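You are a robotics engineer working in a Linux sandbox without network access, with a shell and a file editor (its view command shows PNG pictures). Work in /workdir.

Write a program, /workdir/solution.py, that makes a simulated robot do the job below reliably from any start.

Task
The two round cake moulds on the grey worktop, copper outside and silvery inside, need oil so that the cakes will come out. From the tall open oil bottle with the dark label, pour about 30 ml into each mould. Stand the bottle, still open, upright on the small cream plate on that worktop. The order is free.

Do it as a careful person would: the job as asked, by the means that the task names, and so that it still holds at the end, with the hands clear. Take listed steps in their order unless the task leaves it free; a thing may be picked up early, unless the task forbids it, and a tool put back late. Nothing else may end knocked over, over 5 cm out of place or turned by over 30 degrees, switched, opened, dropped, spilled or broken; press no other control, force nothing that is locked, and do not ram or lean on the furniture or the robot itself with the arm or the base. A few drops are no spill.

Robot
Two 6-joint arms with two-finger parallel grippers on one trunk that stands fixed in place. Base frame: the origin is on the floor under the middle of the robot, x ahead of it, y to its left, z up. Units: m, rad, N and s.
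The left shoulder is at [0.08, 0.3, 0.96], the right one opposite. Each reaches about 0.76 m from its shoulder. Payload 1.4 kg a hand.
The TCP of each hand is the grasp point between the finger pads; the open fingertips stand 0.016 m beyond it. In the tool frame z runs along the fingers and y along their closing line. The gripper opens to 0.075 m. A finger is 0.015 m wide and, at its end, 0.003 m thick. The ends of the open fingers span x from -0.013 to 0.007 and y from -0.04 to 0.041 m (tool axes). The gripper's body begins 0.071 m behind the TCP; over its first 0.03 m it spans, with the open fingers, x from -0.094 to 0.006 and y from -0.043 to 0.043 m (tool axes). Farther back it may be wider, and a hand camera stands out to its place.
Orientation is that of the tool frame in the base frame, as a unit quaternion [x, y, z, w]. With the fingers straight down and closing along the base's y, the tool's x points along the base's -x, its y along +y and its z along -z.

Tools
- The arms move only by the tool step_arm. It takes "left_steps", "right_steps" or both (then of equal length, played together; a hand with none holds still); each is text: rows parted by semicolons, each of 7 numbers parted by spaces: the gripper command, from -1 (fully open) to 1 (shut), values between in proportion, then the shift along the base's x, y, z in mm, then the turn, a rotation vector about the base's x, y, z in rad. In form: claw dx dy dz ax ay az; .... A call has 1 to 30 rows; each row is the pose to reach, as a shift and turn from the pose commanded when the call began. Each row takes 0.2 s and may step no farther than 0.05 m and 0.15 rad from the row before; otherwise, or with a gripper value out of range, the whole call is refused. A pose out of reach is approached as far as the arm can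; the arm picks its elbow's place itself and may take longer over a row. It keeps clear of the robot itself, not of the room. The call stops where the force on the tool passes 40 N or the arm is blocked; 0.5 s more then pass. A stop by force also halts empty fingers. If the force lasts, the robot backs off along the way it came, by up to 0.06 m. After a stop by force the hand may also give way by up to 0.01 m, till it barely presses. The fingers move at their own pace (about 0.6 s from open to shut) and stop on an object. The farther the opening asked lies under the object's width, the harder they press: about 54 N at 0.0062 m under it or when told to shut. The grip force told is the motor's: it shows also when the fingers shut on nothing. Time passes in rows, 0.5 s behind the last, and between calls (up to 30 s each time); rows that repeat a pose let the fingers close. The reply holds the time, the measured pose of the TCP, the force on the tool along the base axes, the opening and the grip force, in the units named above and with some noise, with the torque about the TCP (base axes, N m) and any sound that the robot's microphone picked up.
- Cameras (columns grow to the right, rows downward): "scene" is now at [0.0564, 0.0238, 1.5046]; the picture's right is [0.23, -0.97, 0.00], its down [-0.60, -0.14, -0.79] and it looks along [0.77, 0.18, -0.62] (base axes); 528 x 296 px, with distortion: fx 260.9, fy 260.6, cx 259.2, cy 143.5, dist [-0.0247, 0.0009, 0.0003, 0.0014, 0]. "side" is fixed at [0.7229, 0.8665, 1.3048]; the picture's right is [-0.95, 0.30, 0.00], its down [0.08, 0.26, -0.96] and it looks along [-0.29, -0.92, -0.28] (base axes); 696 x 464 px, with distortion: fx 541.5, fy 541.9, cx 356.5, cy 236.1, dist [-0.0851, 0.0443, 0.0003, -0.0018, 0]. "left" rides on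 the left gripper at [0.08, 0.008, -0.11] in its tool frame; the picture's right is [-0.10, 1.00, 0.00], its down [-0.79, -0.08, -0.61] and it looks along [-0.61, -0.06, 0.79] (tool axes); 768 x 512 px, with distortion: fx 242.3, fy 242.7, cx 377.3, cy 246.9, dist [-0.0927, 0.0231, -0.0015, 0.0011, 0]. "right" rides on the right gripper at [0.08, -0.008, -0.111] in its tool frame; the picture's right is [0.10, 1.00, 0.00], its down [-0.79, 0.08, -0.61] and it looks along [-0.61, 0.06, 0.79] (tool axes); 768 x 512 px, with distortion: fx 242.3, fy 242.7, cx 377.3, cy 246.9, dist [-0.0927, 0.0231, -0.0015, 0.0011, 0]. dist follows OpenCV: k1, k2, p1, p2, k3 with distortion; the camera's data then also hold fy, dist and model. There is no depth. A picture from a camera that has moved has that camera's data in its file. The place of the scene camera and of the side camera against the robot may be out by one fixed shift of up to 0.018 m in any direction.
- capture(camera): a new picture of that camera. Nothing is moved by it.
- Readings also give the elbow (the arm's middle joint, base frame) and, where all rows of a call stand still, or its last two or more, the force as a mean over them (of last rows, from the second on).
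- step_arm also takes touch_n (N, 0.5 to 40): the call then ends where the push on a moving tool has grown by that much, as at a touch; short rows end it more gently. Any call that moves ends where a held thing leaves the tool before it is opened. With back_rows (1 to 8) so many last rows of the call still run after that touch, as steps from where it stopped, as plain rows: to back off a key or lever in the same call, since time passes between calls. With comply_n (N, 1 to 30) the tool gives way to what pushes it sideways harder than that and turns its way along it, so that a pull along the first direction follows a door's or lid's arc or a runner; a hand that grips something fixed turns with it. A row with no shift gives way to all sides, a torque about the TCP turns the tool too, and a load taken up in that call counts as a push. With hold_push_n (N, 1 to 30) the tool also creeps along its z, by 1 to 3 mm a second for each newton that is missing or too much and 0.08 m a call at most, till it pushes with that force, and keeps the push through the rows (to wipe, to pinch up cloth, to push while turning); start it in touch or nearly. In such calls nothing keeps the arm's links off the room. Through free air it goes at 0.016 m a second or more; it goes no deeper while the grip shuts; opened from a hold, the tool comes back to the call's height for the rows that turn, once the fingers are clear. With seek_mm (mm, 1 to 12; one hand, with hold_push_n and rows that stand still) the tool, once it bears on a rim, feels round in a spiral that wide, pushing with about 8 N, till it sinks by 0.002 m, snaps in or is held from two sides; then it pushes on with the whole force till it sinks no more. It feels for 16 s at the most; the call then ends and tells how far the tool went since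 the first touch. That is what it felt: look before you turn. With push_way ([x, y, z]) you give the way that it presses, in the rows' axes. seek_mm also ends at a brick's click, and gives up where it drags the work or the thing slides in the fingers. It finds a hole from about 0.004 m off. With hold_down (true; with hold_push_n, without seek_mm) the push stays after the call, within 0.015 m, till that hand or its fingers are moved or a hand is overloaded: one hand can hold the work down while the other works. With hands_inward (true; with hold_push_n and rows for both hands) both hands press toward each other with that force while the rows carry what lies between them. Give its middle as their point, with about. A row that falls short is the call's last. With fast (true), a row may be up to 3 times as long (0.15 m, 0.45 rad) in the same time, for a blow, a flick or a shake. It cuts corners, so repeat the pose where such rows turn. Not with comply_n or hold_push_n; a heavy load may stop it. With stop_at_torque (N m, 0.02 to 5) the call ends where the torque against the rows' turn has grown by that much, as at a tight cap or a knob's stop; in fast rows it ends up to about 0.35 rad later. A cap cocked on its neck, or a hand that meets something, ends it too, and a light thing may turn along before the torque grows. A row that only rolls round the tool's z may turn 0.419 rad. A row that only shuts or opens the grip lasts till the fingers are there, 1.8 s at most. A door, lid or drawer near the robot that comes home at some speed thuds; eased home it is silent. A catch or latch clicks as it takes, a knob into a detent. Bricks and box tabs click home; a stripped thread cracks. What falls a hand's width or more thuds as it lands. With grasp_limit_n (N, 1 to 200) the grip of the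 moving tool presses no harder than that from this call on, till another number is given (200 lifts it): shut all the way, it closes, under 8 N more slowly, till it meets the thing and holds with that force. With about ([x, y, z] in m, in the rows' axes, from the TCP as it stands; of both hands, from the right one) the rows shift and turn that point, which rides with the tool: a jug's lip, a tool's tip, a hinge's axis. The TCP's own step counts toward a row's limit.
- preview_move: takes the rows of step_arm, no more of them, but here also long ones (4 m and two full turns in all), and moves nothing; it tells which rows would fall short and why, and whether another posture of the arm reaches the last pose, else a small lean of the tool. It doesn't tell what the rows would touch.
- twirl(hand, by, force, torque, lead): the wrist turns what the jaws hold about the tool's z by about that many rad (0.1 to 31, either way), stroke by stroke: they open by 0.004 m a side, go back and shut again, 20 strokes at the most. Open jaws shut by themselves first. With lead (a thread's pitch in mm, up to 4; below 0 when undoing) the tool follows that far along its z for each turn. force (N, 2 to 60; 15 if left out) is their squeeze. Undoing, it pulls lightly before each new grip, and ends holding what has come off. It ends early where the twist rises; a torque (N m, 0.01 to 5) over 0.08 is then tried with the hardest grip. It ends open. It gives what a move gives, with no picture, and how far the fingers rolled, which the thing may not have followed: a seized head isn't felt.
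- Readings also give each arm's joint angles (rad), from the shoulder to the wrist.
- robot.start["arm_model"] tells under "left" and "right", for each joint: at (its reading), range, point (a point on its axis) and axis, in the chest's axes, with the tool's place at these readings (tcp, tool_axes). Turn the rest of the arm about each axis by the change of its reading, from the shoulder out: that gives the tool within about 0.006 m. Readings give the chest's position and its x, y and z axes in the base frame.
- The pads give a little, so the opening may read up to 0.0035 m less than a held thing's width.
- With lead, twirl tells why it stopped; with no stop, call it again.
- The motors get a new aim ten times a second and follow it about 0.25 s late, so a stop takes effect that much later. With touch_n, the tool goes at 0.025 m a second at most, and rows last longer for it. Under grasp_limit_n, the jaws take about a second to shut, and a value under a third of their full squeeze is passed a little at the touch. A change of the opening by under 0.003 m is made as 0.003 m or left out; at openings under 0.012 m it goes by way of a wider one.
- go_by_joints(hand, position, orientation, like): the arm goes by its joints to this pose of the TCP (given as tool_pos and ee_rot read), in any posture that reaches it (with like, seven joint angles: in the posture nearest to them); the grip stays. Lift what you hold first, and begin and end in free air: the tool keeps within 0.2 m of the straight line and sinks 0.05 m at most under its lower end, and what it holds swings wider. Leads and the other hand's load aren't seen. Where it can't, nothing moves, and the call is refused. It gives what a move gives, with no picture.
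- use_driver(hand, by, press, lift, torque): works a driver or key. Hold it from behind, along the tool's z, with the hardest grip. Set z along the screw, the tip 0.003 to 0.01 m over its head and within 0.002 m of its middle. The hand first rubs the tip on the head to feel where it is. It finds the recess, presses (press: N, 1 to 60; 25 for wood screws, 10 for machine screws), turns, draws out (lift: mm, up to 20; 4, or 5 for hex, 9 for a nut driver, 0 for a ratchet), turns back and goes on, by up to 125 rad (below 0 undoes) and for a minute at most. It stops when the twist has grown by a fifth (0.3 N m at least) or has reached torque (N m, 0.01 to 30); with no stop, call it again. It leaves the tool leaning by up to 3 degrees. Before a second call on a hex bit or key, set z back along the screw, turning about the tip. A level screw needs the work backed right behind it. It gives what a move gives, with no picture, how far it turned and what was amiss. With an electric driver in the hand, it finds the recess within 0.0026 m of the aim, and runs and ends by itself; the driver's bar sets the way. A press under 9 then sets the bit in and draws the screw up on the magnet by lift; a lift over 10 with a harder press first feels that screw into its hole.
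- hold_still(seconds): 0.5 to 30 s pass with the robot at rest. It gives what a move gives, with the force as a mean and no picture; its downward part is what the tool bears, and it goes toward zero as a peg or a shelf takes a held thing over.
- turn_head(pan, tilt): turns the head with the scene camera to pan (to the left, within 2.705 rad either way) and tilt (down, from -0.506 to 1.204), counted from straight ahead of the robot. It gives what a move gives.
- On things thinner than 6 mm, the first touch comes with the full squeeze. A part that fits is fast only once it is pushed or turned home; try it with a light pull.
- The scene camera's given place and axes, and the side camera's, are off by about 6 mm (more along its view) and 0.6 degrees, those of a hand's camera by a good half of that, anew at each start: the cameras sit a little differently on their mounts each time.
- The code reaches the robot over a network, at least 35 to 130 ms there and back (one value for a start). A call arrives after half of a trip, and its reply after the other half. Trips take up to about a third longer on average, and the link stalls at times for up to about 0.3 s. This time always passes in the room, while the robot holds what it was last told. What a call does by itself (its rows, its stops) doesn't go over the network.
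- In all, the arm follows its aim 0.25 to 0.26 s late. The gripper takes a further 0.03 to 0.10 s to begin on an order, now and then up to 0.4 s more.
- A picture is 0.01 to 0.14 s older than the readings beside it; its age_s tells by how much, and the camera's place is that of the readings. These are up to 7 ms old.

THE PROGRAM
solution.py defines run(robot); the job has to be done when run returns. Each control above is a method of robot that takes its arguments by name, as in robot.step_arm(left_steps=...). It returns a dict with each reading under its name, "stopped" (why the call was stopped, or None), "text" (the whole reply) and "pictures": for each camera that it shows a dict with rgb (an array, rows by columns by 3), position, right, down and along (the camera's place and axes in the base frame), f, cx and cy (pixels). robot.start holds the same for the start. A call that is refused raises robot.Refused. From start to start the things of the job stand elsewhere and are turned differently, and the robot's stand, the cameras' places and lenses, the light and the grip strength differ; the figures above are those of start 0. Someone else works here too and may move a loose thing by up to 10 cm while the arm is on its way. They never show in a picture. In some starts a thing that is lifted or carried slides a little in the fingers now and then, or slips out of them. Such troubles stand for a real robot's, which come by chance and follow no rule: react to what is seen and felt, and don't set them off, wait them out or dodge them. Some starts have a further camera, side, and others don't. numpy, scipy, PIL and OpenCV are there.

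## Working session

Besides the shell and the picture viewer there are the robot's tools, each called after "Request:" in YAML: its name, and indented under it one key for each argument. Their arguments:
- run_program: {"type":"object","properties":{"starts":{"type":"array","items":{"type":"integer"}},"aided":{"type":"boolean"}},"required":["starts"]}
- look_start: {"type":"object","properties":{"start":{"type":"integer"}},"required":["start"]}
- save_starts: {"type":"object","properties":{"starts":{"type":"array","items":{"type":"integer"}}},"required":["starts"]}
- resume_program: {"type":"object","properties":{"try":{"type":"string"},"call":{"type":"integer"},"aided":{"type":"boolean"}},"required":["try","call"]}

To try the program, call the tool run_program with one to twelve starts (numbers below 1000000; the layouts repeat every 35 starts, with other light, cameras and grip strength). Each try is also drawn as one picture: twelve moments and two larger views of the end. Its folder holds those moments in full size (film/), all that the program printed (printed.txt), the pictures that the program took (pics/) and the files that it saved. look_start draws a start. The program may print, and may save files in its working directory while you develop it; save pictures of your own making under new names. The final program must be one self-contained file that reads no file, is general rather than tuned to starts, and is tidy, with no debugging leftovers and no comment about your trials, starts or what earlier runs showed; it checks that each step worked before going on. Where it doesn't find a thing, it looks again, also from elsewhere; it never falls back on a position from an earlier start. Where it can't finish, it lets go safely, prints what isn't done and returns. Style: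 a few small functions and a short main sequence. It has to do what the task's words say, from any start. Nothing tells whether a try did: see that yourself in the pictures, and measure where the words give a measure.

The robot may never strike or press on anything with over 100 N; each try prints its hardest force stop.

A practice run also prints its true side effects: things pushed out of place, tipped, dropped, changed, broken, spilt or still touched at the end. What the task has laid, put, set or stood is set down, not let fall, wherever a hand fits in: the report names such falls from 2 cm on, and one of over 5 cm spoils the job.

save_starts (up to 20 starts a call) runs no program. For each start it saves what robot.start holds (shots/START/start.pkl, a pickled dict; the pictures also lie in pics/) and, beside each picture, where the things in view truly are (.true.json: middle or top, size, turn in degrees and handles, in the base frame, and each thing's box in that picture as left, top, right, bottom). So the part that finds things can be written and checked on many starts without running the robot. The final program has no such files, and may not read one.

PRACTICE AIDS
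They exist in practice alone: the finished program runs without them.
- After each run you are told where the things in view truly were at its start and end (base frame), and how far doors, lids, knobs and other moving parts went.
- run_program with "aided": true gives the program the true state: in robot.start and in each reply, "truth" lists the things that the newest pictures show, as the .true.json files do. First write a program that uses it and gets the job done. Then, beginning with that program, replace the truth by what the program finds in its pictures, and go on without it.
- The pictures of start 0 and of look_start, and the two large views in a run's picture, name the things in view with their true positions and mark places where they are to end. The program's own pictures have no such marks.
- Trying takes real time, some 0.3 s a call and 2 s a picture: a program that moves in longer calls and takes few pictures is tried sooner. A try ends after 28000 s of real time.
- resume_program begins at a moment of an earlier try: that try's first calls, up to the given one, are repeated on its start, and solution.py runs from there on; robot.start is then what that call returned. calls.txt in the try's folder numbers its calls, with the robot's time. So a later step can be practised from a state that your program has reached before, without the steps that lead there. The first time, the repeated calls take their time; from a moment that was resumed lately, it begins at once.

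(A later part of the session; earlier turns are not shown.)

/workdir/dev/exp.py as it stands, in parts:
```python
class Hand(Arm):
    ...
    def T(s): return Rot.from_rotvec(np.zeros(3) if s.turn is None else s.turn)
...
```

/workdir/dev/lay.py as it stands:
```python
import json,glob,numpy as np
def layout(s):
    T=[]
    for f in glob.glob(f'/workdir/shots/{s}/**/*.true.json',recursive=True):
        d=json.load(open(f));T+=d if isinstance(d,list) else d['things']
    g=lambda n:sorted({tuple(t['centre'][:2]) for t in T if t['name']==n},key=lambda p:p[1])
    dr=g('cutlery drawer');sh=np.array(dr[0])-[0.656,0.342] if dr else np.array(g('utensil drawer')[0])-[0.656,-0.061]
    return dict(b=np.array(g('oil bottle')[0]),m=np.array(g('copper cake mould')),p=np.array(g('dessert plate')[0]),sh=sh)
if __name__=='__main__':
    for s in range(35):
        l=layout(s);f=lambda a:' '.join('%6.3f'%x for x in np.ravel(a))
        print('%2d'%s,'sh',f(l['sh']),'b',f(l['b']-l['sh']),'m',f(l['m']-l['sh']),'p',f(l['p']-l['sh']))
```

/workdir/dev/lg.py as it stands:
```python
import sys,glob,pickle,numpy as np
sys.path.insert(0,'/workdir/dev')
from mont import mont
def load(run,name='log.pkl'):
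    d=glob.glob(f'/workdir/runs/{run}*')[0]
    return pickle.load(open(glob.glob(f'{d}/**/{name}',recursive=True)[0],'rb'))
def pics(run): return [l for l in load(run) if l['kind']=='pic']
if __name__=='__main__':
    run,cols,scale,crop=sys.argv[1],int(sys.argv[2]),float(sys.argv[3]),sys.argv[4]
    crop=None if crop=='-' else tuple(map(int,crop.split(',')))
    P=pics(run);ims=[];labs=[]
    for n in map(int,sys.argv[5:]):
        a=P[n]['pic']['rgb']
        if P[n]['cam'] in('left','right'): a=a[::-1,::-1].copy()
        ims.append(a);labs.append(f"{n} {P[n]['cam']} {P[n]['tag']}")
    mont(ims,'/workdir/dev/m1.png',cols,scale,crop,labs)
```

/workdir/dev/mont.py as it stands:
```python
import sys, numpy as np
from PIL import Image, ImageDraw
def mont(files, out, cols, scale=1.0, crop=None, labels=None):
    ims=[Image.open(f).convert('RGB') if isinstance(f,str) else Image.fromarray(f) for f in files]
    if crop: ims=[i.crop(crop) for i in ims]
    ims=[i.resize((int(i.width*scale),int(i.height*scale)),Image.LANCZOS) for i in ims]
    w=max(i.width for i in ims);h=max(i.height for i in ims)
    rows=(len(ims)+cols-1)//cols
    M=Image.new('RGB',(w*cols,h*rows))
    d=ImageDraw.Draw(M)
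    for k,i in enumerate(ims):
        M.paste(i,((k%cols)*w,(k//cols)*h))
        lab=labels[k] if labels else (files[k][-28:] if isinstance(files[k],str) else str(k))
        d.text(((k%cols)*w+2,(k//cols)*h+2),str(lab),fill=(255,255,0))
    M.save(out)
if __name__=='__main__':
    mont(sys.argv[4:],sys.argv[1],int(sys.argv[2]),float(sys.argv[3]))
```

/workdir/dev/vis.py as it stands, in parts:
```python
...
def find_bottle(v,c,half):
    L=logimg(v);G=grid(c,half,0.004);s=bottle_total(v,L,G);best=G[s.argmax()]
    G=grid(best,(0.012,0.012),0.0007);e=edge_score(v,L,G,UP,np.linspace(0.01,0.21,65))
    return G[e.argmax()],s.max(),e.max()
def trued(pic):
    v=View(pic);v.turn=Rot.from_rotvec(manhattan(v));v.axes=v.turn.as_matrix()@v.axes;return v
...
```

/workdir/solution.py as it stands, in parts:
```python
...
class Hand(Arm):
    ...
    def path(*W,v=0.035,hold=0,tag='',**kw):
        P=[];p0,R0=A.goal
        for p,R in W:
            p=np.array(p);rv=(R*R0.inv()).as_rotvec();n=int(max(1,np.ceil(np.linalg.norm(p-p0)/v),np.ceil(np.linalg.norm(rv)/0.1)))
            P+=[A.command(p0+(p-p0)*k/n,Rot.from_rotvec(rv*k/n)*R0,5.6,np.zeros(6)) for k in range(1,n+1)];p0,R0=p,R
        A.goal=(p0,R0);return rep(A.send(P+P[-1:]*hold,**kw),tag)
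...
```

```bash
mkdir -p /workdir/dev/p; cd /workdir/dev/p
cat > a_head.py <<'E'
"""Pours 30 ml of oil into each of two cake moulds, then stands the bottle on the plate.

The right hand takes the bottle from the side and pours by rolling its wrist, a dash at a time.
After each dash the hand's camera reads the oil level against the edge of the bottle's label.
Lengths are in m, angles in rad and volumes in ml. A pose is a pair (position, rotation).
"""
import cv2
import numpy as np
from scipy.ndimage import maximum_filter1d
from scipy.spatial.transform import Rotation as Rot

UP = np.array([0.0, 0.0, 1.0])
DOSE = 30.0
WORKTOP = 0.89
MOULD_HEIGHT = 0.082
PLATE_FLOOR = 0.008

# The bottle: outline as (height, radius), the label's edges and half of the angle that it covers.
PROFILE = np.array([[0, 0.028], [0.005, 0.031], [0.21, 0.031], [0.225, 0.0295], [0.24, 0.025],
                    [0.255, 0.018], [0.27, 0.0125], [0.338, 0.012]])
HEIGHT, RADIUS, BORE, WEIGHT = 0.338, 0.031, 0.029, 5.6
LABEL_LOW, LABEL_HIGH, LABEL_WRAP = 0.053, 0.187, np.radians(100)

# The grip: high and steep enough to keep the hand's camera off the worktop.
GRIP_HEIGHT, GRIP_PITCH = 0.122, np.radians(7)
MAX_SLIDE = 0.018


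class Trouble(Exception):
    """A step didn't work out."""


def unit(a):
    return a / np.linalg.norm(a, axis=-1, keepdims=True)


def heading(yaw):
    return np.array([np.cos(yaw), np.sin(yaw), 0.0])


def level(yaw, pitch):
    """Tool rotation with the fingers along yaw, pitched down, and the camera below them."""
    return Rot.from_euler("ZY", [yaw, pitch + np.pi / 2])


def grid(centre, half, step):
    """Points around centre, as far as half (one value for each axis) to either side."""
    spans = [np.arange(-round(h / step), round(h / step) + 1) * step for h in half]
    return centre + np.stack(np.meshgrid(*spans), -1).reshape(-1, 3)


E
cat > b_vision.py <<'E'
# ---------------------------------------------------------------- pictures

class View:
    """A picture as white-balanced log colours, with its camera's place, axes and lens."""

    def __init__(self, picture):
        self.rgb = np.asarray(picture["rgb"])
        self.at = np.array(picture["position"], float)
        self.axes = Rot.from_matrix(np.transpose([picture[k] for k in ("right", "down", "along")]))
        self.lens = np.array([[picture["f"], 0, picture["cx"]],
                              [0, picture.get("fy", picture["f"]), picture["cy"]], [0, 0, 1]])
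        self.dist = np.array(picture.get("dist", np.zeros(5)), float)
        logs = np.log(self.rgb.astype(np.float32) + 6)
        tint = logs - logs.mean(2, keepdims=True)
        neutral = (self.rgb.min(2) > 45) & (self.rgb.max(2) < 230) & (np.abs(tint).max(2) < 0.15)
        self.colour = logs - (np.median(tint[neutral], axis=0) if neutral.any() else 0)
        self.grey = self.colour.mean(2)

    def into(self, p, R):
        """Changes to the frame that has the pose (p, R)."""
        self.at, self.axes = R.inv().apply(self.at - p), R.inv() * self.axes

    def out_of(self, p, R):
        self.at, self.axes = p + R.apply(self.at), R * self.axes

    def rays(self, pixels):
        pixels = np.asarray(pixels, float).reshape(-1, 1, 2)
        flat = cv2.undistortPointsIter(pixels, self.lens, self.dist, None, None, (3, 40, 1e-4))[:, 0]
        return unit(self.axes.apply(np.c_[flat, np.ones(len(flat))]))

    def sample(self, image, points):
        """The image's values where a table of points appears; NaN outside the picture."""
        local = (points - self.at) @ self.axes.as_matrix()
        x, y = np.moveaxis(local[..., :2] / np.maximum(local[..., 2:], 1e-3), -1, 0)
        k1, k2, p1, p2, k3 = self.dist
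        r = np.minimum(x * x + y * y, 9)
        gain = 1 + r * (k1 + r * (k2 + r * k3))
        u = self.lens[0, 0] * (x * gain + 2 * p1 * x * y + p2 * (r + 2 * x * x)) + self.lens[0, 2]
        v = self.lens[1, 1] * (y * gain + 2 * p2 * x * y + p1 * (r + 2 * y * y)) + self.lens[1, 2]
        return cv2.remap(image, u.astype(np.float32), v.astype(np.float32), cv2.INTER_LINEAR,
                         borderValue=(np.nan,) * 3)

    def contrast(self, points, others):
        """How much the colour differs between pairs of points, from 0 to 1, as a mean of each row."""
        change = np.abs(self.sample(self.colour, points) - self.sample(self.colour, others)).mean(-1)
        return np.nan_to_num(np.tanh(change / 0.2)).mean(1)

    def lighter(self, points, others, scale):
        """How much lighter the points are than the others, from -1 to 1."""
        return np.nan_to_num(np.tanh((self.sample(self.grey, points) - self.sample(self.grey, others)) / scale))


def squaring_turn(view, span, from_hand):
    """The turn of the camera, within span degrees, that lays the room's edges along the base axes."""
    lines = cv2.createLineSegmentDetector().detect(cv2.cvtColor(view.rgb, cv2.COLOR_RGB2GRAY))[0]
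    lines = np.zeros((0, 4)) if lines is None else lines[:, 0]
    length = np.linalg.norm(lines[:, :2] - lines[:, 2:], axis=1)
    x, y = (((lines[:, :2] + lines[:, 2:]) / 2 - view.lens[:2, 2]) / view.lens[0, 0]).T
    own = from_hand & (np.abs(x) < np.where(y > -0.2, 0.8, 0.5))
    lines, length = lines[(length > 20) & ~own], length[(length > 20) & ~own]
    if len(lines) < 5:
        return np.zeros(3)
    normals = unit(np.cross(view.rays(lines[:, :2]), view.rays(lines[:, 2:])))
    turns = np.radians(grid(0, [span] * 3, 1))
    misses = np.abs(normals @ Rot.from_rotvec(turns).as_matrix().transpose(0, 2, 1)).min(2)
    turn = turns[np.argmax(np.exp(-(misses / 0.015) ** 2) @ length)]
    damping = (0.012 / np.radians(span)) ** 2
    for scale in (0.012, 0.008, 0.005, 0.005):
        turned = Rot.from_rotvec(turn).apply(normals)
        along = np.eye(3)[np.abs(turned).argmin(1)]
        miss, slope = (turned * along).sum(1), np.cross(turned, along)
        weighted = slope.T * length / 50 / (1 + (miss / scale) ** 2) ** 2
        turn = turn - np.linalg.solve(weighted @ slope + damping * np.eye(3), weighted @ miss + damping * turn)
    return turn


def mount_error(view):
    """How far the hand's camera sits from its given place, by the open fingers (tool frame)."""
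    corners = np.array([[-19, 37.5, -9], [-7, 37.5, 11], [6, 37.5, 16], [6, 39, 16], [6, 43, -8], [6, 52, -35]])
    t = np.r_[np.linspace(0, 1.9, 10), 2.5, np.linspace(3.05, 5, 10)]
    edge = np.stack([np.interp(t, np.arange(6), c / 1000) for c in corners.T], 1)
    out = np.where(t[:, None] < 2, [0, -1, 0], np.where(t[:, None] > 3, [0, 1, 0], [0, 0, 2.5]))
    edge, out = (np.r_[a, a * [1, -1, 1]] for a in (edge, out))
    best = np.zeros(3)
    for half, step in ((0.012, 0.001), (0.0015, 0.00025)):
        shifts, across = grid(best, [half] * 3, step), out * (0.7 * step + 0.0005)
        best = shifts[view.lighter(edge + across - shifts[:, None], edge - across - shifts[:, None], 1).mean(1).argmax()]
    return best


# ---------------------------------------------------------------- things on the worktop

def ring(view, places, radius, z, arc=(-np.pi, np.pi), count=32):
    """Points on a circle over each place; the arc counts from the side that faces the camera."""
    toward = view.at - places
    angle = np.arctan2(toward[:, 1:2], toward[:, :1]) + arc[0] + (np.arange(count) + 0.5) / count * (arc[1] - arc[0])
    return places[:, None] + np.stack([radius * np.cos(angle), radius * np.sin(angle), np.full_like(angle, z)], -1)


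def outline(view, feet, heights, share=1.0, pixels=0.0):
    """Points on both sides of an upright bottle, at a share of its radius and some pixels farther out."""
    away = (feet - view.at) * [1, 1, 0]
    distance = np.linalg.norm(away, axis=1, keepdims=True)
    radius = np.interp(heights, *PROFILE.T)
    radius = radius / np.sqrt(np.maximum(1 - (radius / distance) ** 2, 0.3))
    middle = feet[:, None] + heights[:, None] * UP
    reach = share * radius + pixels * np.linalg.norm(middle - view.at, axis=-1) / view.lens[0, 0]
    side = reach[..., None] * np.cross(away / distance, UP)[:, None]
    return np.concatenate([middle - side, middle + side], 1)


def outline_score(view, feet, heights):
    return view.contrast(outline(view, feet, heights, pixels=-1.2), outline(view, feet, heights, pixels=1.2))


def bottle_score(view, feet):
    """Amber at the bottom, a dark label above it and the bottle's outline."""
    def mean(image, heights, shares):
        values = np.concatenate([view.sample(image, outline(view, feet, heights, s)) for s in shares], 1)
        return np.nansum(values, 1) / np.maximum(np.isfinite(values).sum(1), 0.3 * values.shape[1])

    r, g, b = np.moveaxis(view.colour, -1, 0)
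    amber = np.clip(np.minimum(g - b, 2 * (r - g) + 0.1) / 0.3, 0, 1) * np.clip((1.6 * (g - b) - (r - g)) / 0.15, 0, 1)
    dark = np.clip((np.percentile(view.grey, 60) - 0.5 - view.grey) / 0.5, 0, 1)
    low, inside = np.linspace(0.01, 0.038, 5), (0.2, 0.5, 0.8)
    oil = mean(amber, low, inside) - mean(amber, low, (1.3, 1.6))
    label = mean(dark, np.linspace(0.06, 0.18, 10), inside)
    edges = outline_score(view, feet, np.linspace(0.01, 0.33, 33))
    return np.sqrt(np.clip(oil, 0, 0.6) * np.clip(label, 0, 0.5)) * edges


def mould_score(view, places):
    """A copper wall that faces the camera, a sharp rim and a light floor."""
    def mean(*circle):
        return np.nan_to_num(view.sample(copper, ring(view, places, *circle))).mean(1)

    r, g, b = np.moveaxis(view.colour, -1, 0)
    copper = np.clip((r - g - 0.05) / 0.2, 0, 1) * np.clip((1.3 * (r - g) - (g - b)) / 0.1, 0, 1)
    front, back = (-0.93, 0.93), (1.57, 4.71)
    wall = np.mean([mean(0.044 + 0.44 * z, z, front, 7) for z in (0.012, 0.03, 0.05, 0.068)], 0)
    elsewhere = np.maximum(mean(0.06, 0, front, 7), mean(0.062, MOULD_HEIGHT))
    rim = view.contrast(*(ring(view, places, radius, MOULD_HEIGHT) for radius in (0.076, 0.085)))
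    floor = view.lighter(*(ring(view, places, radius, 0.003, back, 12) for radius in (0.037, 0.047)), 0.3).mean(1)
    return np.sqrt(np.clip(wall - elsewhere, 0, 0.5)) * (rim + 0.5 * np.clip(floor, 0, 1))


def plate_score(view, places):
    """A light, even disc of the plate's size."""
    def circle(radius):
        return ring(view, places, radius, 0.021)

    edge = view.lighter(circle(0.085), circle(0.095), 0.25).mean(1)
    inner = np.concatenate([view.sample(view.grey, circle(radius)) for radius in (0.02, 0.04, 0.07)], 1)
    brim = np.median(view.sample(view.grey, circle(0.082)), axis=1, keepdims=True)
    return np.clip(edge, 0, 1) * np.nan_to_num(np.exp(-((inner - brim) / 0.5) ** 2)).mean(1)


def search(view, score, centre, half, count=1):
    """The best places on the worktop around centre, each with its score."""
    coarse = grid(centre, (*half, 0), 0.005)
    scores, found = score(view, coarse), []
    for _ in range(count):
        fine = grid(coarse[scores.argmax()], (0.007, 0.007, 0), 0.001)
        fits = score(view, fine)
        found.append((fine[fits.argmax()], fits.max()))
        scores[np.linalg.norm(coarse - found[-1][0], axis=1) < 0.13] = 0
    return found


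# ---------------------------------------------------------------- the bottle from close by

COLUMNS = np.arcsin(np.linspace(-0.88, 0.88, 48))


class Cylinder:
    """The bottle's body in a view. Angles round it count from the side that faces the camera."""

    def __init__(self, view, foot, axis):
        self.view, self.foot, self.axis = view, foot, axis
        toward = view.at - foot - axis * ((view.at - foot) @ axis)
        self.front, self.distance = unit(toward), np.linalg.norm(toward)
        self.side, self.pixel = np.cross(axis, self.front), self.distance / view.lens[0, 0]
        dx, dy = RADIUS * np.cos(COLUMNS) - self.distance, RADIUS * np.sin(COLUMNS)
        through = (self.distance ** 2 - RADIUS ** 2) / (dx * dx + dy * dy)
        self.behind = np.arctan2(through * dy, self.distance + through * dx)

    def wall(self, angles, heights, radius=RADIUS):
        out = np.cos(angles)[:, None] * self.front + np.sin(angles)[:, None] * self.side
        return self.foot + radius * out + heights[..., None] * self.axis

    def cover(self, facing):
        """Which columns show a label with its middle at facing: on the near wall, then on the far one."""
        near, far = (np.cos(a - np.asarray(facing)[..., None]) > np.cos(LABEL_WRAP) for a in (COLUMNS, self.behind))
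        return np.concatenate([near, far & ~near], -1) / len(COLUMNS)

    def steps(self, heights):
        """For each height and column: how much lighter it is below than above, and how amber below."""
        def colour(pixels):
            points = self.wall(np.r_[COLUMNS, self.behind], heights[:, None] + pixels * self.pixel)
            return self.view.sample(self.view.colour, points)

        below = colour(-3)
        step = 0.6 * np.tanh((colour(-0.8) - colour(0.8)) / 0.7) + 0.4 * np.tanh((below - colour(3)) / 0.7)
        return np.nan_to_num(step[..., 0]), np.nan_to_num(below[..., 0] - below[..., 2])

    def label_edge(self, facing, heights):
        """For each height, the sign that the label begins (above 0) or ends (below 0) there."""
        near, far = np.split(self.cover(facing), 2)
        step, amber = self.steps(heights)
        if near.sum() > 0.5 * far.sum():
            return step[:, :len(near)] @ near / near.sum()
        return (step * np.clip(1.2 - amber / 0.5, 0.3, 1))[:, len(near):] @ far / far.sum()

    def oil_edge(self, up, levels):
        """For each level on the axis, the sign that the oil's surface meets the near wall there."""
        amber = np.tanh(np.clip(self.view.colour[..., 0] - self.view.colour[..., 2], 0, None) / 0.8)
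        angles = np.linspace(-1.05, 1.05, 90)
        rise = (self.wall(angles, np.zeros(1), BORE) - self.foot) @ up / (self.axis @ up)
        line = self.wall(angles, levels[:, None] - rise, BORE + 0.0007)
        across = unit(up - self.front * (up @ self.front))
        steps = [weight * (self.view.sample(amber, line - gap * across) - self.view.sample(amber, line + gap * across))
                 for gap, weight in ((0.0004, 1), (0.001, 0.5))]
        return np.nan_to_num(steps).sum(0).mean(1)

    def flank(self, sign, heights, pull):
        """The normal of the plane through the camera and one side of the outline, and its score."""
        out, step = sign * self.side / np.sqrt(1 - (RADIUS / self.distance) ** 2), self.pixel / 4
        n, slopes = int(0.006 / step), np.arange(-20, 21)
        shifts, lever = np.arange(-n, n + 60), np.linspace(-0.5, 0.5, len(heights))
        middle = self.foot + heights[:, None] * self.axis
        strip = middle[:, None] + (RADIUS + step * np.arange(-n - 15, n + 75))[:, None] * out
        strip = self.view.sample(self.view.colour, strip)
        edges = np.nan_to_num(np.tanh(np.abs(strip[:, 6:] - strip[:, :-6]).mean(-1) / 0.15))
        columns = shifts + n + 12 + np.rint(np.outer(slopes, lever)).astype(int)[..., None]
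        votes = edges[np.arange(len(heights))[:, None], columns].mean(1)
        beyond = maximum_filter1d(votes, 41, axis=1)[:, 30:2 * n + 30]
        votes = cv2.blur(votes, (3, 1))
        votes = votes[:, :2 * n] - 0.5 * votes[:, 9:2 * n + 9] - 0.5 * beyond
        votes -= pull * step * (np.abs(shifts[:2 * n]) + np.abs(slopes)[:, None])
        i, k = np.unravel_index(votes.argmax(), votes.shape)
        ends = middle[[0, -1]] + (RADIUS + step * (shifts[k] + slopes[i] * lever[[0, -1]]))[:, None] * out
        return unit(np.cross(*(ends - self.view.at))), votes.max()

    def refitted(self, low, high, pull):
        """The cylinder that fits the outline between two heights, and its score."""
        normals, scores = zip(*(self.flank(sign, np.linspace(low, high, 60), pull) for sign in (-1, 1)))
        axis, old = unit(np.cross(*normals)), self.foot - self.view.at
        axis *= np.sign(axis @ self.axis)
        foot = np.linalg.solve([*normals, axis], [*(RADIUS * np.sign(np.dot(normals, old))), axis @ old])
        return Cylinder(self.view, self.view.at + foot, axis), min(scores)


def fit_standing(view, foot):
    """Refines a standing bottle's place by its label and outline: foot, label's facing, and score."""
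    first, facings = Cylinder(view, foot, UP), np.radians(np.arange(0, 360, 5))
    rises, fits = np.arange(-0.022, 0.022, 0.0005), []
    for nearer in np.arange(-0.025, 0.025, 0.001):
        body = Cylinder(view, foot + nearer * first.front, UP)
        steps = body.steps(LABEL_LOW + rises)[0] - body.steps(LABEL_HIGH + rises)[0]
        scores = (steps - 0.5) @ body.cover(facings).T
        i, k = np.unravel_index(scores.argmax(), scores.shape)
        fits.append((scores.max(), body.foot + rises[i] * UP, facings[k]))
    label, foot, facing = max(fits, key=lambda fit: fit[0])
    feet = foot + np.arange(-0.005, 0.005, 0.0002)[:, None] * first.side
    edges = outline_score(view, feet, np.linspace(0.02, 0.26, 65))
    return feet[edges.argmax()], facing, min(label, edges.max())


E
cat > c_arm.py <<'E'
# ---------------------------------------------------------------- the arm

class Arm:
    """An arm that is steered by its joints, so as to allow for their sag, friction and reading errors."""

    STIFFNESS = np.array([80, 88, 90, 94, 12, 10, 10.0])
    FRICTION = np.radians([[0.35, 0.7, 0, 0.7, 0.7, 0.7, 0.35], [0, 0.35, 0, 0.35, 0.25, 0.1, 0]])
    LIFTING = np.array([1, -1, 0, -1, -1, 1, 1])

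    def __init__(self, robot, hand):
        self.robot, self.hand, self.reply = robot, hand, robot.start
        self.model = {key: np.array(value) for key, value in robot.start["arm_model"][hand].items()}
        self.chest = np.array(robot.start["chest position"])
        self.shoulder = self.chest + self.model["point"][0]
        self.grip = -1
        self.load = 0                 # the share of the bottle's weight that the hand bears
        self.bias = np.zeros(7)       # true joint angles less their readings
        self.trim = np.zeros((2, 7))  # learnt addition to the aims: without load, and for the load
        self.mount = None             # true place of the hand's camera less the given one
        self.aim = self.joints()

    def reading(self, name):
        return np.array(self.reply[f"{self.hand}_{name}"])

    def joints(self):
        return self.reading("joint angles") + self.bias

    def pose(self):
        return self.chain(self.joints())[:2]

    def chain(self, q):
        """The tool's position, rotation and Jacobian at these joint angles."""
        R, shift, axes, points = np.eye(3), self.chest, [], []
        turns = Rot.from_rotvec(self.model["axis"] * (q - self.model["at"])[:, None]).as_matrix()
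        for axis, point, turn in zip(self.model["axis"], self.model["point"], turns):
            axes.append(R @ axis)
            points.append(R @ point + shift)
            R, shift = R @ turn, shift + R @ (point - turn @ point)
        p = R @ self.model["tcp"] + shift
        return p, Rot.from_matrix(R @ self.model["tool_axes"].T), np.c_[np.cross(axes, p - points), axes].T

    def solve(self, pose, q):
        """Joint angles near q for a pose, and by how much they miss it."""
        low, high = self.model["range"].T + np.outer([1, -1], [0.1, 0.1, 0, 0.1, 0.15, 0.1, 0.1])
        low[3] = 0.45
        for _ in range(30):
            p, R, J = self.chain(q)
            error = np.r_[pose[0] - p, (pose[1] * R.inv()).as_rotvec()]
            if np.abs(error).max() < 1e-4:
                break
            step = J.T @ np.linalg.solve(J @ J.T + 1e-4 * np.eye(6), error)
            q = np.clip(q + step / max(1, np.abs(step).max() / 0.4), low, high)
        return q, np.abs(error).max()

    def aim_for(self, q, load, way):
        """The aim that brings the loaded joints to q as they turn the given way."""
        sag = load * WEIGHT * self.chain(q)[2][2] / self.STIFFNESS
        return q - self.bias + sag + np.dot([1, load], self.trim + way * self.FRICTION)

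    def send(self, aims):
        (p0, R0, _), rows = self.chain(self.aim), []
        for aim in aims:
            (pa, Ra, _), (pb, Rb, _) = self.chain(self.aim), self.chain(aim)
            parts = 1 + int(max(np.linalg.norm(pb - pa) / 0.044, (Rb * Ra.inv()).magnitude() / 0.14))
            for q in np.linspace(self.aim, aim, parts + 1)[1:]:
                p, R, _ = self.chain(q)
                rows.append(" ".join(f"{x:.5f}" for x in (self.grip, *(p - p0) * 1000, *(R * R0.inv()).as_rotvec())))
            self.aim = aim
        self.reply = self.robot.step_arm(**{f"{self.hand}_steps": ";".join(rows)})
        if self.reply["stopped"]:
            self.aim = self.aim_for(self.joints(), self.load, -self.LIFTING)
            raise Trouble(f"the {self.hand} arm was stopped: {self.reply['stopped']}")

    def move(self, *poses, loads=None, pace=0.03, rest=1, free=True):
        """Goes through the poses in straight lines; returns by how far the last one is missed.

        At the end the aims are eased until the joints' friction bears part of the load: the arm
        then rests in the same way each time, and close enough to its aim not to count as blocked.
        """
        q, (p0, R0), way, aims = self.joints(), self.pose(), -self.LIFTING, []
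        for (p, R), load in zip(poses, loads or [self.load] * len(poses)):
            turn = (R * R0.inv()).as_rotvec()
            rows = 1 + int(max(np.linalg.norm(p - p0) / pace, np.linalg.norm(turn) / 0.115, 4 * abs(load - self.load)))
            for f in np.linspace(0, 1, min(rows, 20 // len(poses)) + 1)[1:]:
                last, q = q, self.solve((p0 + f * (p - p0), Rot.from_rotvec(f * turn) * R0), q)[0]
                way = np.where(np.abs(q - last) > 1e-3, np.sign(q - last), way)
                aims.append(self.aim_for(q, self.load + f * (load - self.load), way))
            p0, R0, self.load = p, R, load
        self.send(aims + aims[-1:] * 2 + [self.aim_for(q, self.load, -self.LIFTING)] * rest)
        miss = np.linalg.norm(self.pose()[0] - p0)
        if free and miss > 0.045:
            raise Trouble(f"the {self.hand} hand didn't get where it was sent")
        if free:
            self.trim[self.load] += 0.7 * (q - self.joints())
        return miss

    def settle(self, pose, within, **how):
        for _ in range(4):
            if self.move(pose, **how) < within:
                break

    def set_grip(self, grip):
        self.grip = grip
        self.send([self.aim] * 6)

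    def look(self, keep=True):
        """A view from the hand, set right by the room's edges; keep takes that for the wrist's bias."""
        view = View(self.robot.capture(camera=self.hand)["pictures"][self.hand])
        view.into(self.reading("tool_pos"), Rot.from_quat(self.reading("ee_rot")))
        span = 8 if self.mount is None else 3
        if self.mount is None:
            self.mount = mount_error(view)
        view.at = view.at + self.mount
        p, R, J = self.chain(self.joints())
        view.out_of(p, R)
        turn, wrist = squaring_turn(view, span, from_hand=True), J[3:, 4:]
        view.into(p, R)
        bias = np.r_[np.zeros(4), np.linalg.solve(wrist.T @ wrist + 0.003 * np.eye(3), wrist.T @ turn)]
        view.tool = self.chain(self.joints() + bias)[0], Rot.from_rotvec(turn) * R
        view.out_of(*view.tool)
        self.bias = self.bias + keep * bias
        return view


E
cat > /workdir/dev/t8.py <<'E'
import sys,pickle,numpy as np,time
sys.path.insert(0,'/workdir/dev')
from lg import load,pics
from lay import layout
for f in 'a_head b_vision c_arm'.split(): exec(open(f'/workdir/dev/p/{f}.py').read())
np.set_printoptions(precision=1,suppress=True,linewidth=170)
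class Fake:
    def __init__(s,n): s.start=pickle.load(open(f'/workdir/shots/{n}/start.pkl','rb'))
    def capture(s,camera): return {'pictures':{camera:s.pic}}
for n in (8,10,14,16,25,29):
    rb=Fake(n);A=Arm(rb,'right');lay=layout(n);T=[np.r_[p,0.89] for p in (lay['b'],*lay['m'],lay['p'])]
    for l in load(f'006_start{n}'):
        if l['kind']=='move': A.reply=l['r']
        elif l['tag']=='survey':
            t=time.process_time();h=View(l['pic']);h.axes=Rot.from_rotvec(squaring_turn(h,4,False))*h.axes
            c=np.array([0.65,0,0.89])
            B=search(h,bottle_score,c,(0.25,0.5),2);M=sorted(search(h,mould_score,c,(0.25,0.5),2),key=lambda x:x[0][1]);P=search(h,plate_score,c,(0.25,0.5))
            H=[B[0],*M,*P];print(n,'head',*['%s %.2f'%((p-t)[:2]*1e3,s) for (p,s),t in zip(H,T)],'(%.2f) t %.1f'%(B[1][1],time.process_time()-t))
        elif l['tag']=='over':
            rb.pic=l['pic'];v=A.look();print('   bias',np.degrees(A.bias[4:]),'mount',A.mount*1e3)
            O=[search(v,f,p,(0.04,0.04))[0] for f,(p,_) in zip((bottle_score,mould_score,mould_score,plate_score),H)]
            print('   hand',*['%s %.2f'%((p-t)[:2]*1e3,s) for (p,s),t in zip(O,T)])
        elif l['tag'] in('far','near'):
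            rb.pic=l['pic'];v=A.look();p,s=search(v,bottle_score,H[0][0],(0.11,0.11))[0];f,phi,sc=fit_standing(v,p)
            print('  ',l['tag'],np.degrees(A.bias[4:]),(p-T[0])[:2]*1e3,'%.2f'%s,(f-T[0])*1e3,'%.0f %.2f'%(np.degrees(phi),sc))
E
python /workdir/dev/t8.py
```

```text
8 head [-11.  17.] 0.44 [ 7. 14.] 0.86 [ 9. 20.] 0.78 [ 2. 13.] 0.92 (0.31) t 4.0
   bias [1.4 0.5 5.6] mount [-3.8 -1.  -0.8]
   hand [-29. -11.] 0.27 [-7.  5.] 0.58 [-9.  2.] 0.37 [-3.  2.] 0.85
   far [1.8 0.9 5.2] [-13.   1.] 0.21 [-9.   1.7  0.5] 40 0.62
   near [1.9 0.3 5.5] [96. 33.] 0.22 [78.2 25.3 -3. ] 275 0.31
10 head [21. 14.] 0.42 [11. 14.] 0.94 [13. 16.] 0.91 [ 7. 14.] 0.91 (0.24) t 4.6
   bias [-0.6 -0.5  1.2] mount [-2.8 -4.2 -3.3]
   hand [ -7. -27.] 0.25 [-3. 10.] 0.60 [-28.  30.] 0.13 [3. 3.] 0.92
   far [-0.1  0.4 -0.4] [-2. -1.] 0.46 [2.7 0.7 2. ] 160 0.84
   near [-0.1  0.1 -0.3] [ 5. -1.] 0.43 [ 2.3 -2.4  3. ] 155 0.85
14 head [-17.  13.] 0.43 [ 0. 14.] 0.96 [ 2. 17.] 0.89 [-2. 10.] 0.92 (0.28) t 3.8
   bias [ 0.1 -0.7  2.6] mount [ 0.   4.  -3.3]
   hand [ -8. -10.] 0.31 [3. 6.] 0.61 [-40.  -3.] 0.07 [1. 4.] 0.93
   far [ 0.2 -0.2  1.8] [0. 3.] 0.35 [-4.1  2.6 -0.5] 70 0.63
   near [ 0.2 -0.3  2. ] [73. 23.] 0.36 [94.1 29.1 -7. ] 95 0.21
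16 head [-21.  -3.] 0.41 [-13.  -5.] 0.86 [-14.  -6.] 0.82 [-18.   0.] 0.84 (0.20) t 4.0
   bias [ 1.9 -0.5 -2.2] mount [ 9.8 -2.5 11. ]
   hand [-22. -10.] 0.38 [-39. -23.] 0.55 [25. 41.] 0.19 [-29.  -5.] 0.80
   far [ 2.3 -0.4 -2.7] [7. 1.] 0.40 [ -4.9  -0.6 -12. ] 0 0.91
   near [ 2.3 -0.4 -2.6] [10. -2.] 0.39 [ -3.1  -1.7 -12.5] 315 0.86
25 head [-13.  -1.] 0.44 [-7. -5.] 0.89 [-7. -7.] 0.95 [-11.   4.] 0.93 (0.35) t 3.9
   bias [-0.8 -1.3  2. ] mount [-0.5  2.3 -3.8]
   hand [-4. -3.] 0.37 [4. 5.] 0.58 [ 1. 13.] 0.35 [5. 1.] 0.91
   far [-0.7 -0.8  1. ] [1. 3.] 0.46 [-1.   2.7  1. ] 260 0.79
   near [-0.7 -0.9  1.2] [0. 1.] 0.46 [-1.   1.1  0. ] 260 0.76
29 head [ 35. -16.] 0.41 [ 8. -6.] 0.88 [ 6. -5.] 0.95 [ 3. -7.] 0.93 (0.26) t 3.8
   bias [3.  0.8 0.1] mount [-3.8 -3.3  0.8]
   hand [-10.  -0.] 0.24 [-12.  12.] 0.57 [-20. -12.] 0.21 [-9.  2.] 0.92
   far [2.9 1.2 0.5] [-16.  -4.] 0.23 [ 9.1 -1.9 10. ] 165 0.78
   near [3.  1.3 0.3] [151.  -9.] 0.21 [167.   -8.4  20.5] 145 0.14
```

```bash
cd /workdir/dev; grep -h mount ../runs/006_*/printed.txt; cat > t9.py <<'E'
exec(open('/workdir/dev/t8.py').read().split('for n in (8')[0])
import vis
src=open('/workdir/dev/p/b_vision.py').read()
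for n in (8,10,14,16,25,29):
    lay=layout(n);T=np.r_[lay['b'],0.89]
    l=[l for l in pics(f'006_start{n}') if l['tag']=='survey'][0]
    h=View(l['pic']);h.axes=Rot.from_rotvec(squaring_turn(h,4,False))*h.axes
    c=np.array([0.65,0,0.89]);print(n,end=' ')
    for lo in ('0.01, 0.038','0.012, 0.044'):
        exec(src.replace('0.01, 0.038',lo))
        print(*['%s %.2f'%((p-T)[:2]*1e3,s) for p,s in search(h,bottle_score,c,(0.25,0.5),3)],end=' | ')
    print((vis.find_bottle(vis.trued(l['pic']),T,(0.05,0.05))[0]-T)[:2]*1e3)
E
python t9.py; python lg.py 006_start25 2 1.2 - 0 1 2 3
```

```text
mount [-5.75 -5.    0.5 ] 0.57319117
mount [-0.75  3.25 -3.5 ] 0.5694919
mount [-2.   -2.5   1.75] 0.5377873
mount [-1.    2.25 -3.  ] 0.50447327
mount [-3.5 -3.   2.5] 0.5206242
mount [-4.5 -1.5 -0.5] 0.5773013
8 [-11.  17.] 0.44 [-308. -288.] 0.31 [-155.  358.] 0.27 | [-18.  19.] 0.44 [-310. -281.] 0.29 [-155.  358.] 0.27 | [-6.9 14.4]
10 [21. 14.] 0.42 [ 235. -167.] 0.24 [-171. -387.] 0.24 | [21. 14.] 0.42 [ 235. -167.] 0.24 [-169. -388.] 0.22 | [33.1 13.2]
14 [-17.  13.] 0.43 [-191. -434.] 0.28 [ 288. -132.] 0.22 | [-17.  13.] 0.43 [-191. -434.] 0.25 [ 282. -131.] 0.23 | [-7.8 13.2]
16 [-21.  -3.] 0.41 [-210. -298.] 0.20 [ 112. -120.] 0.14 | [-29.  -1.] 0.40 [-213. -296.] 0.19 [  98. -114.] 0.14 | [-14.2  -7. ]
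25 [-13.  -1.] 0.44 [-186. -242.] 0.35 [280. -41.] 0.17 | [-14.  -1.] 0.44 [-186. -242.] 0.33 [277. -40.] 0.17 | [-2.9 -4.9]
29 [ 35. -16.] 0.41 [-305. -229.] 0.26 [-153.  356.] 0.19 | [ 34. -16.] 0.41 [-311. -209.] 0.25 [-155.  355.] 0.18 | [ 35.3 -16.9]
```

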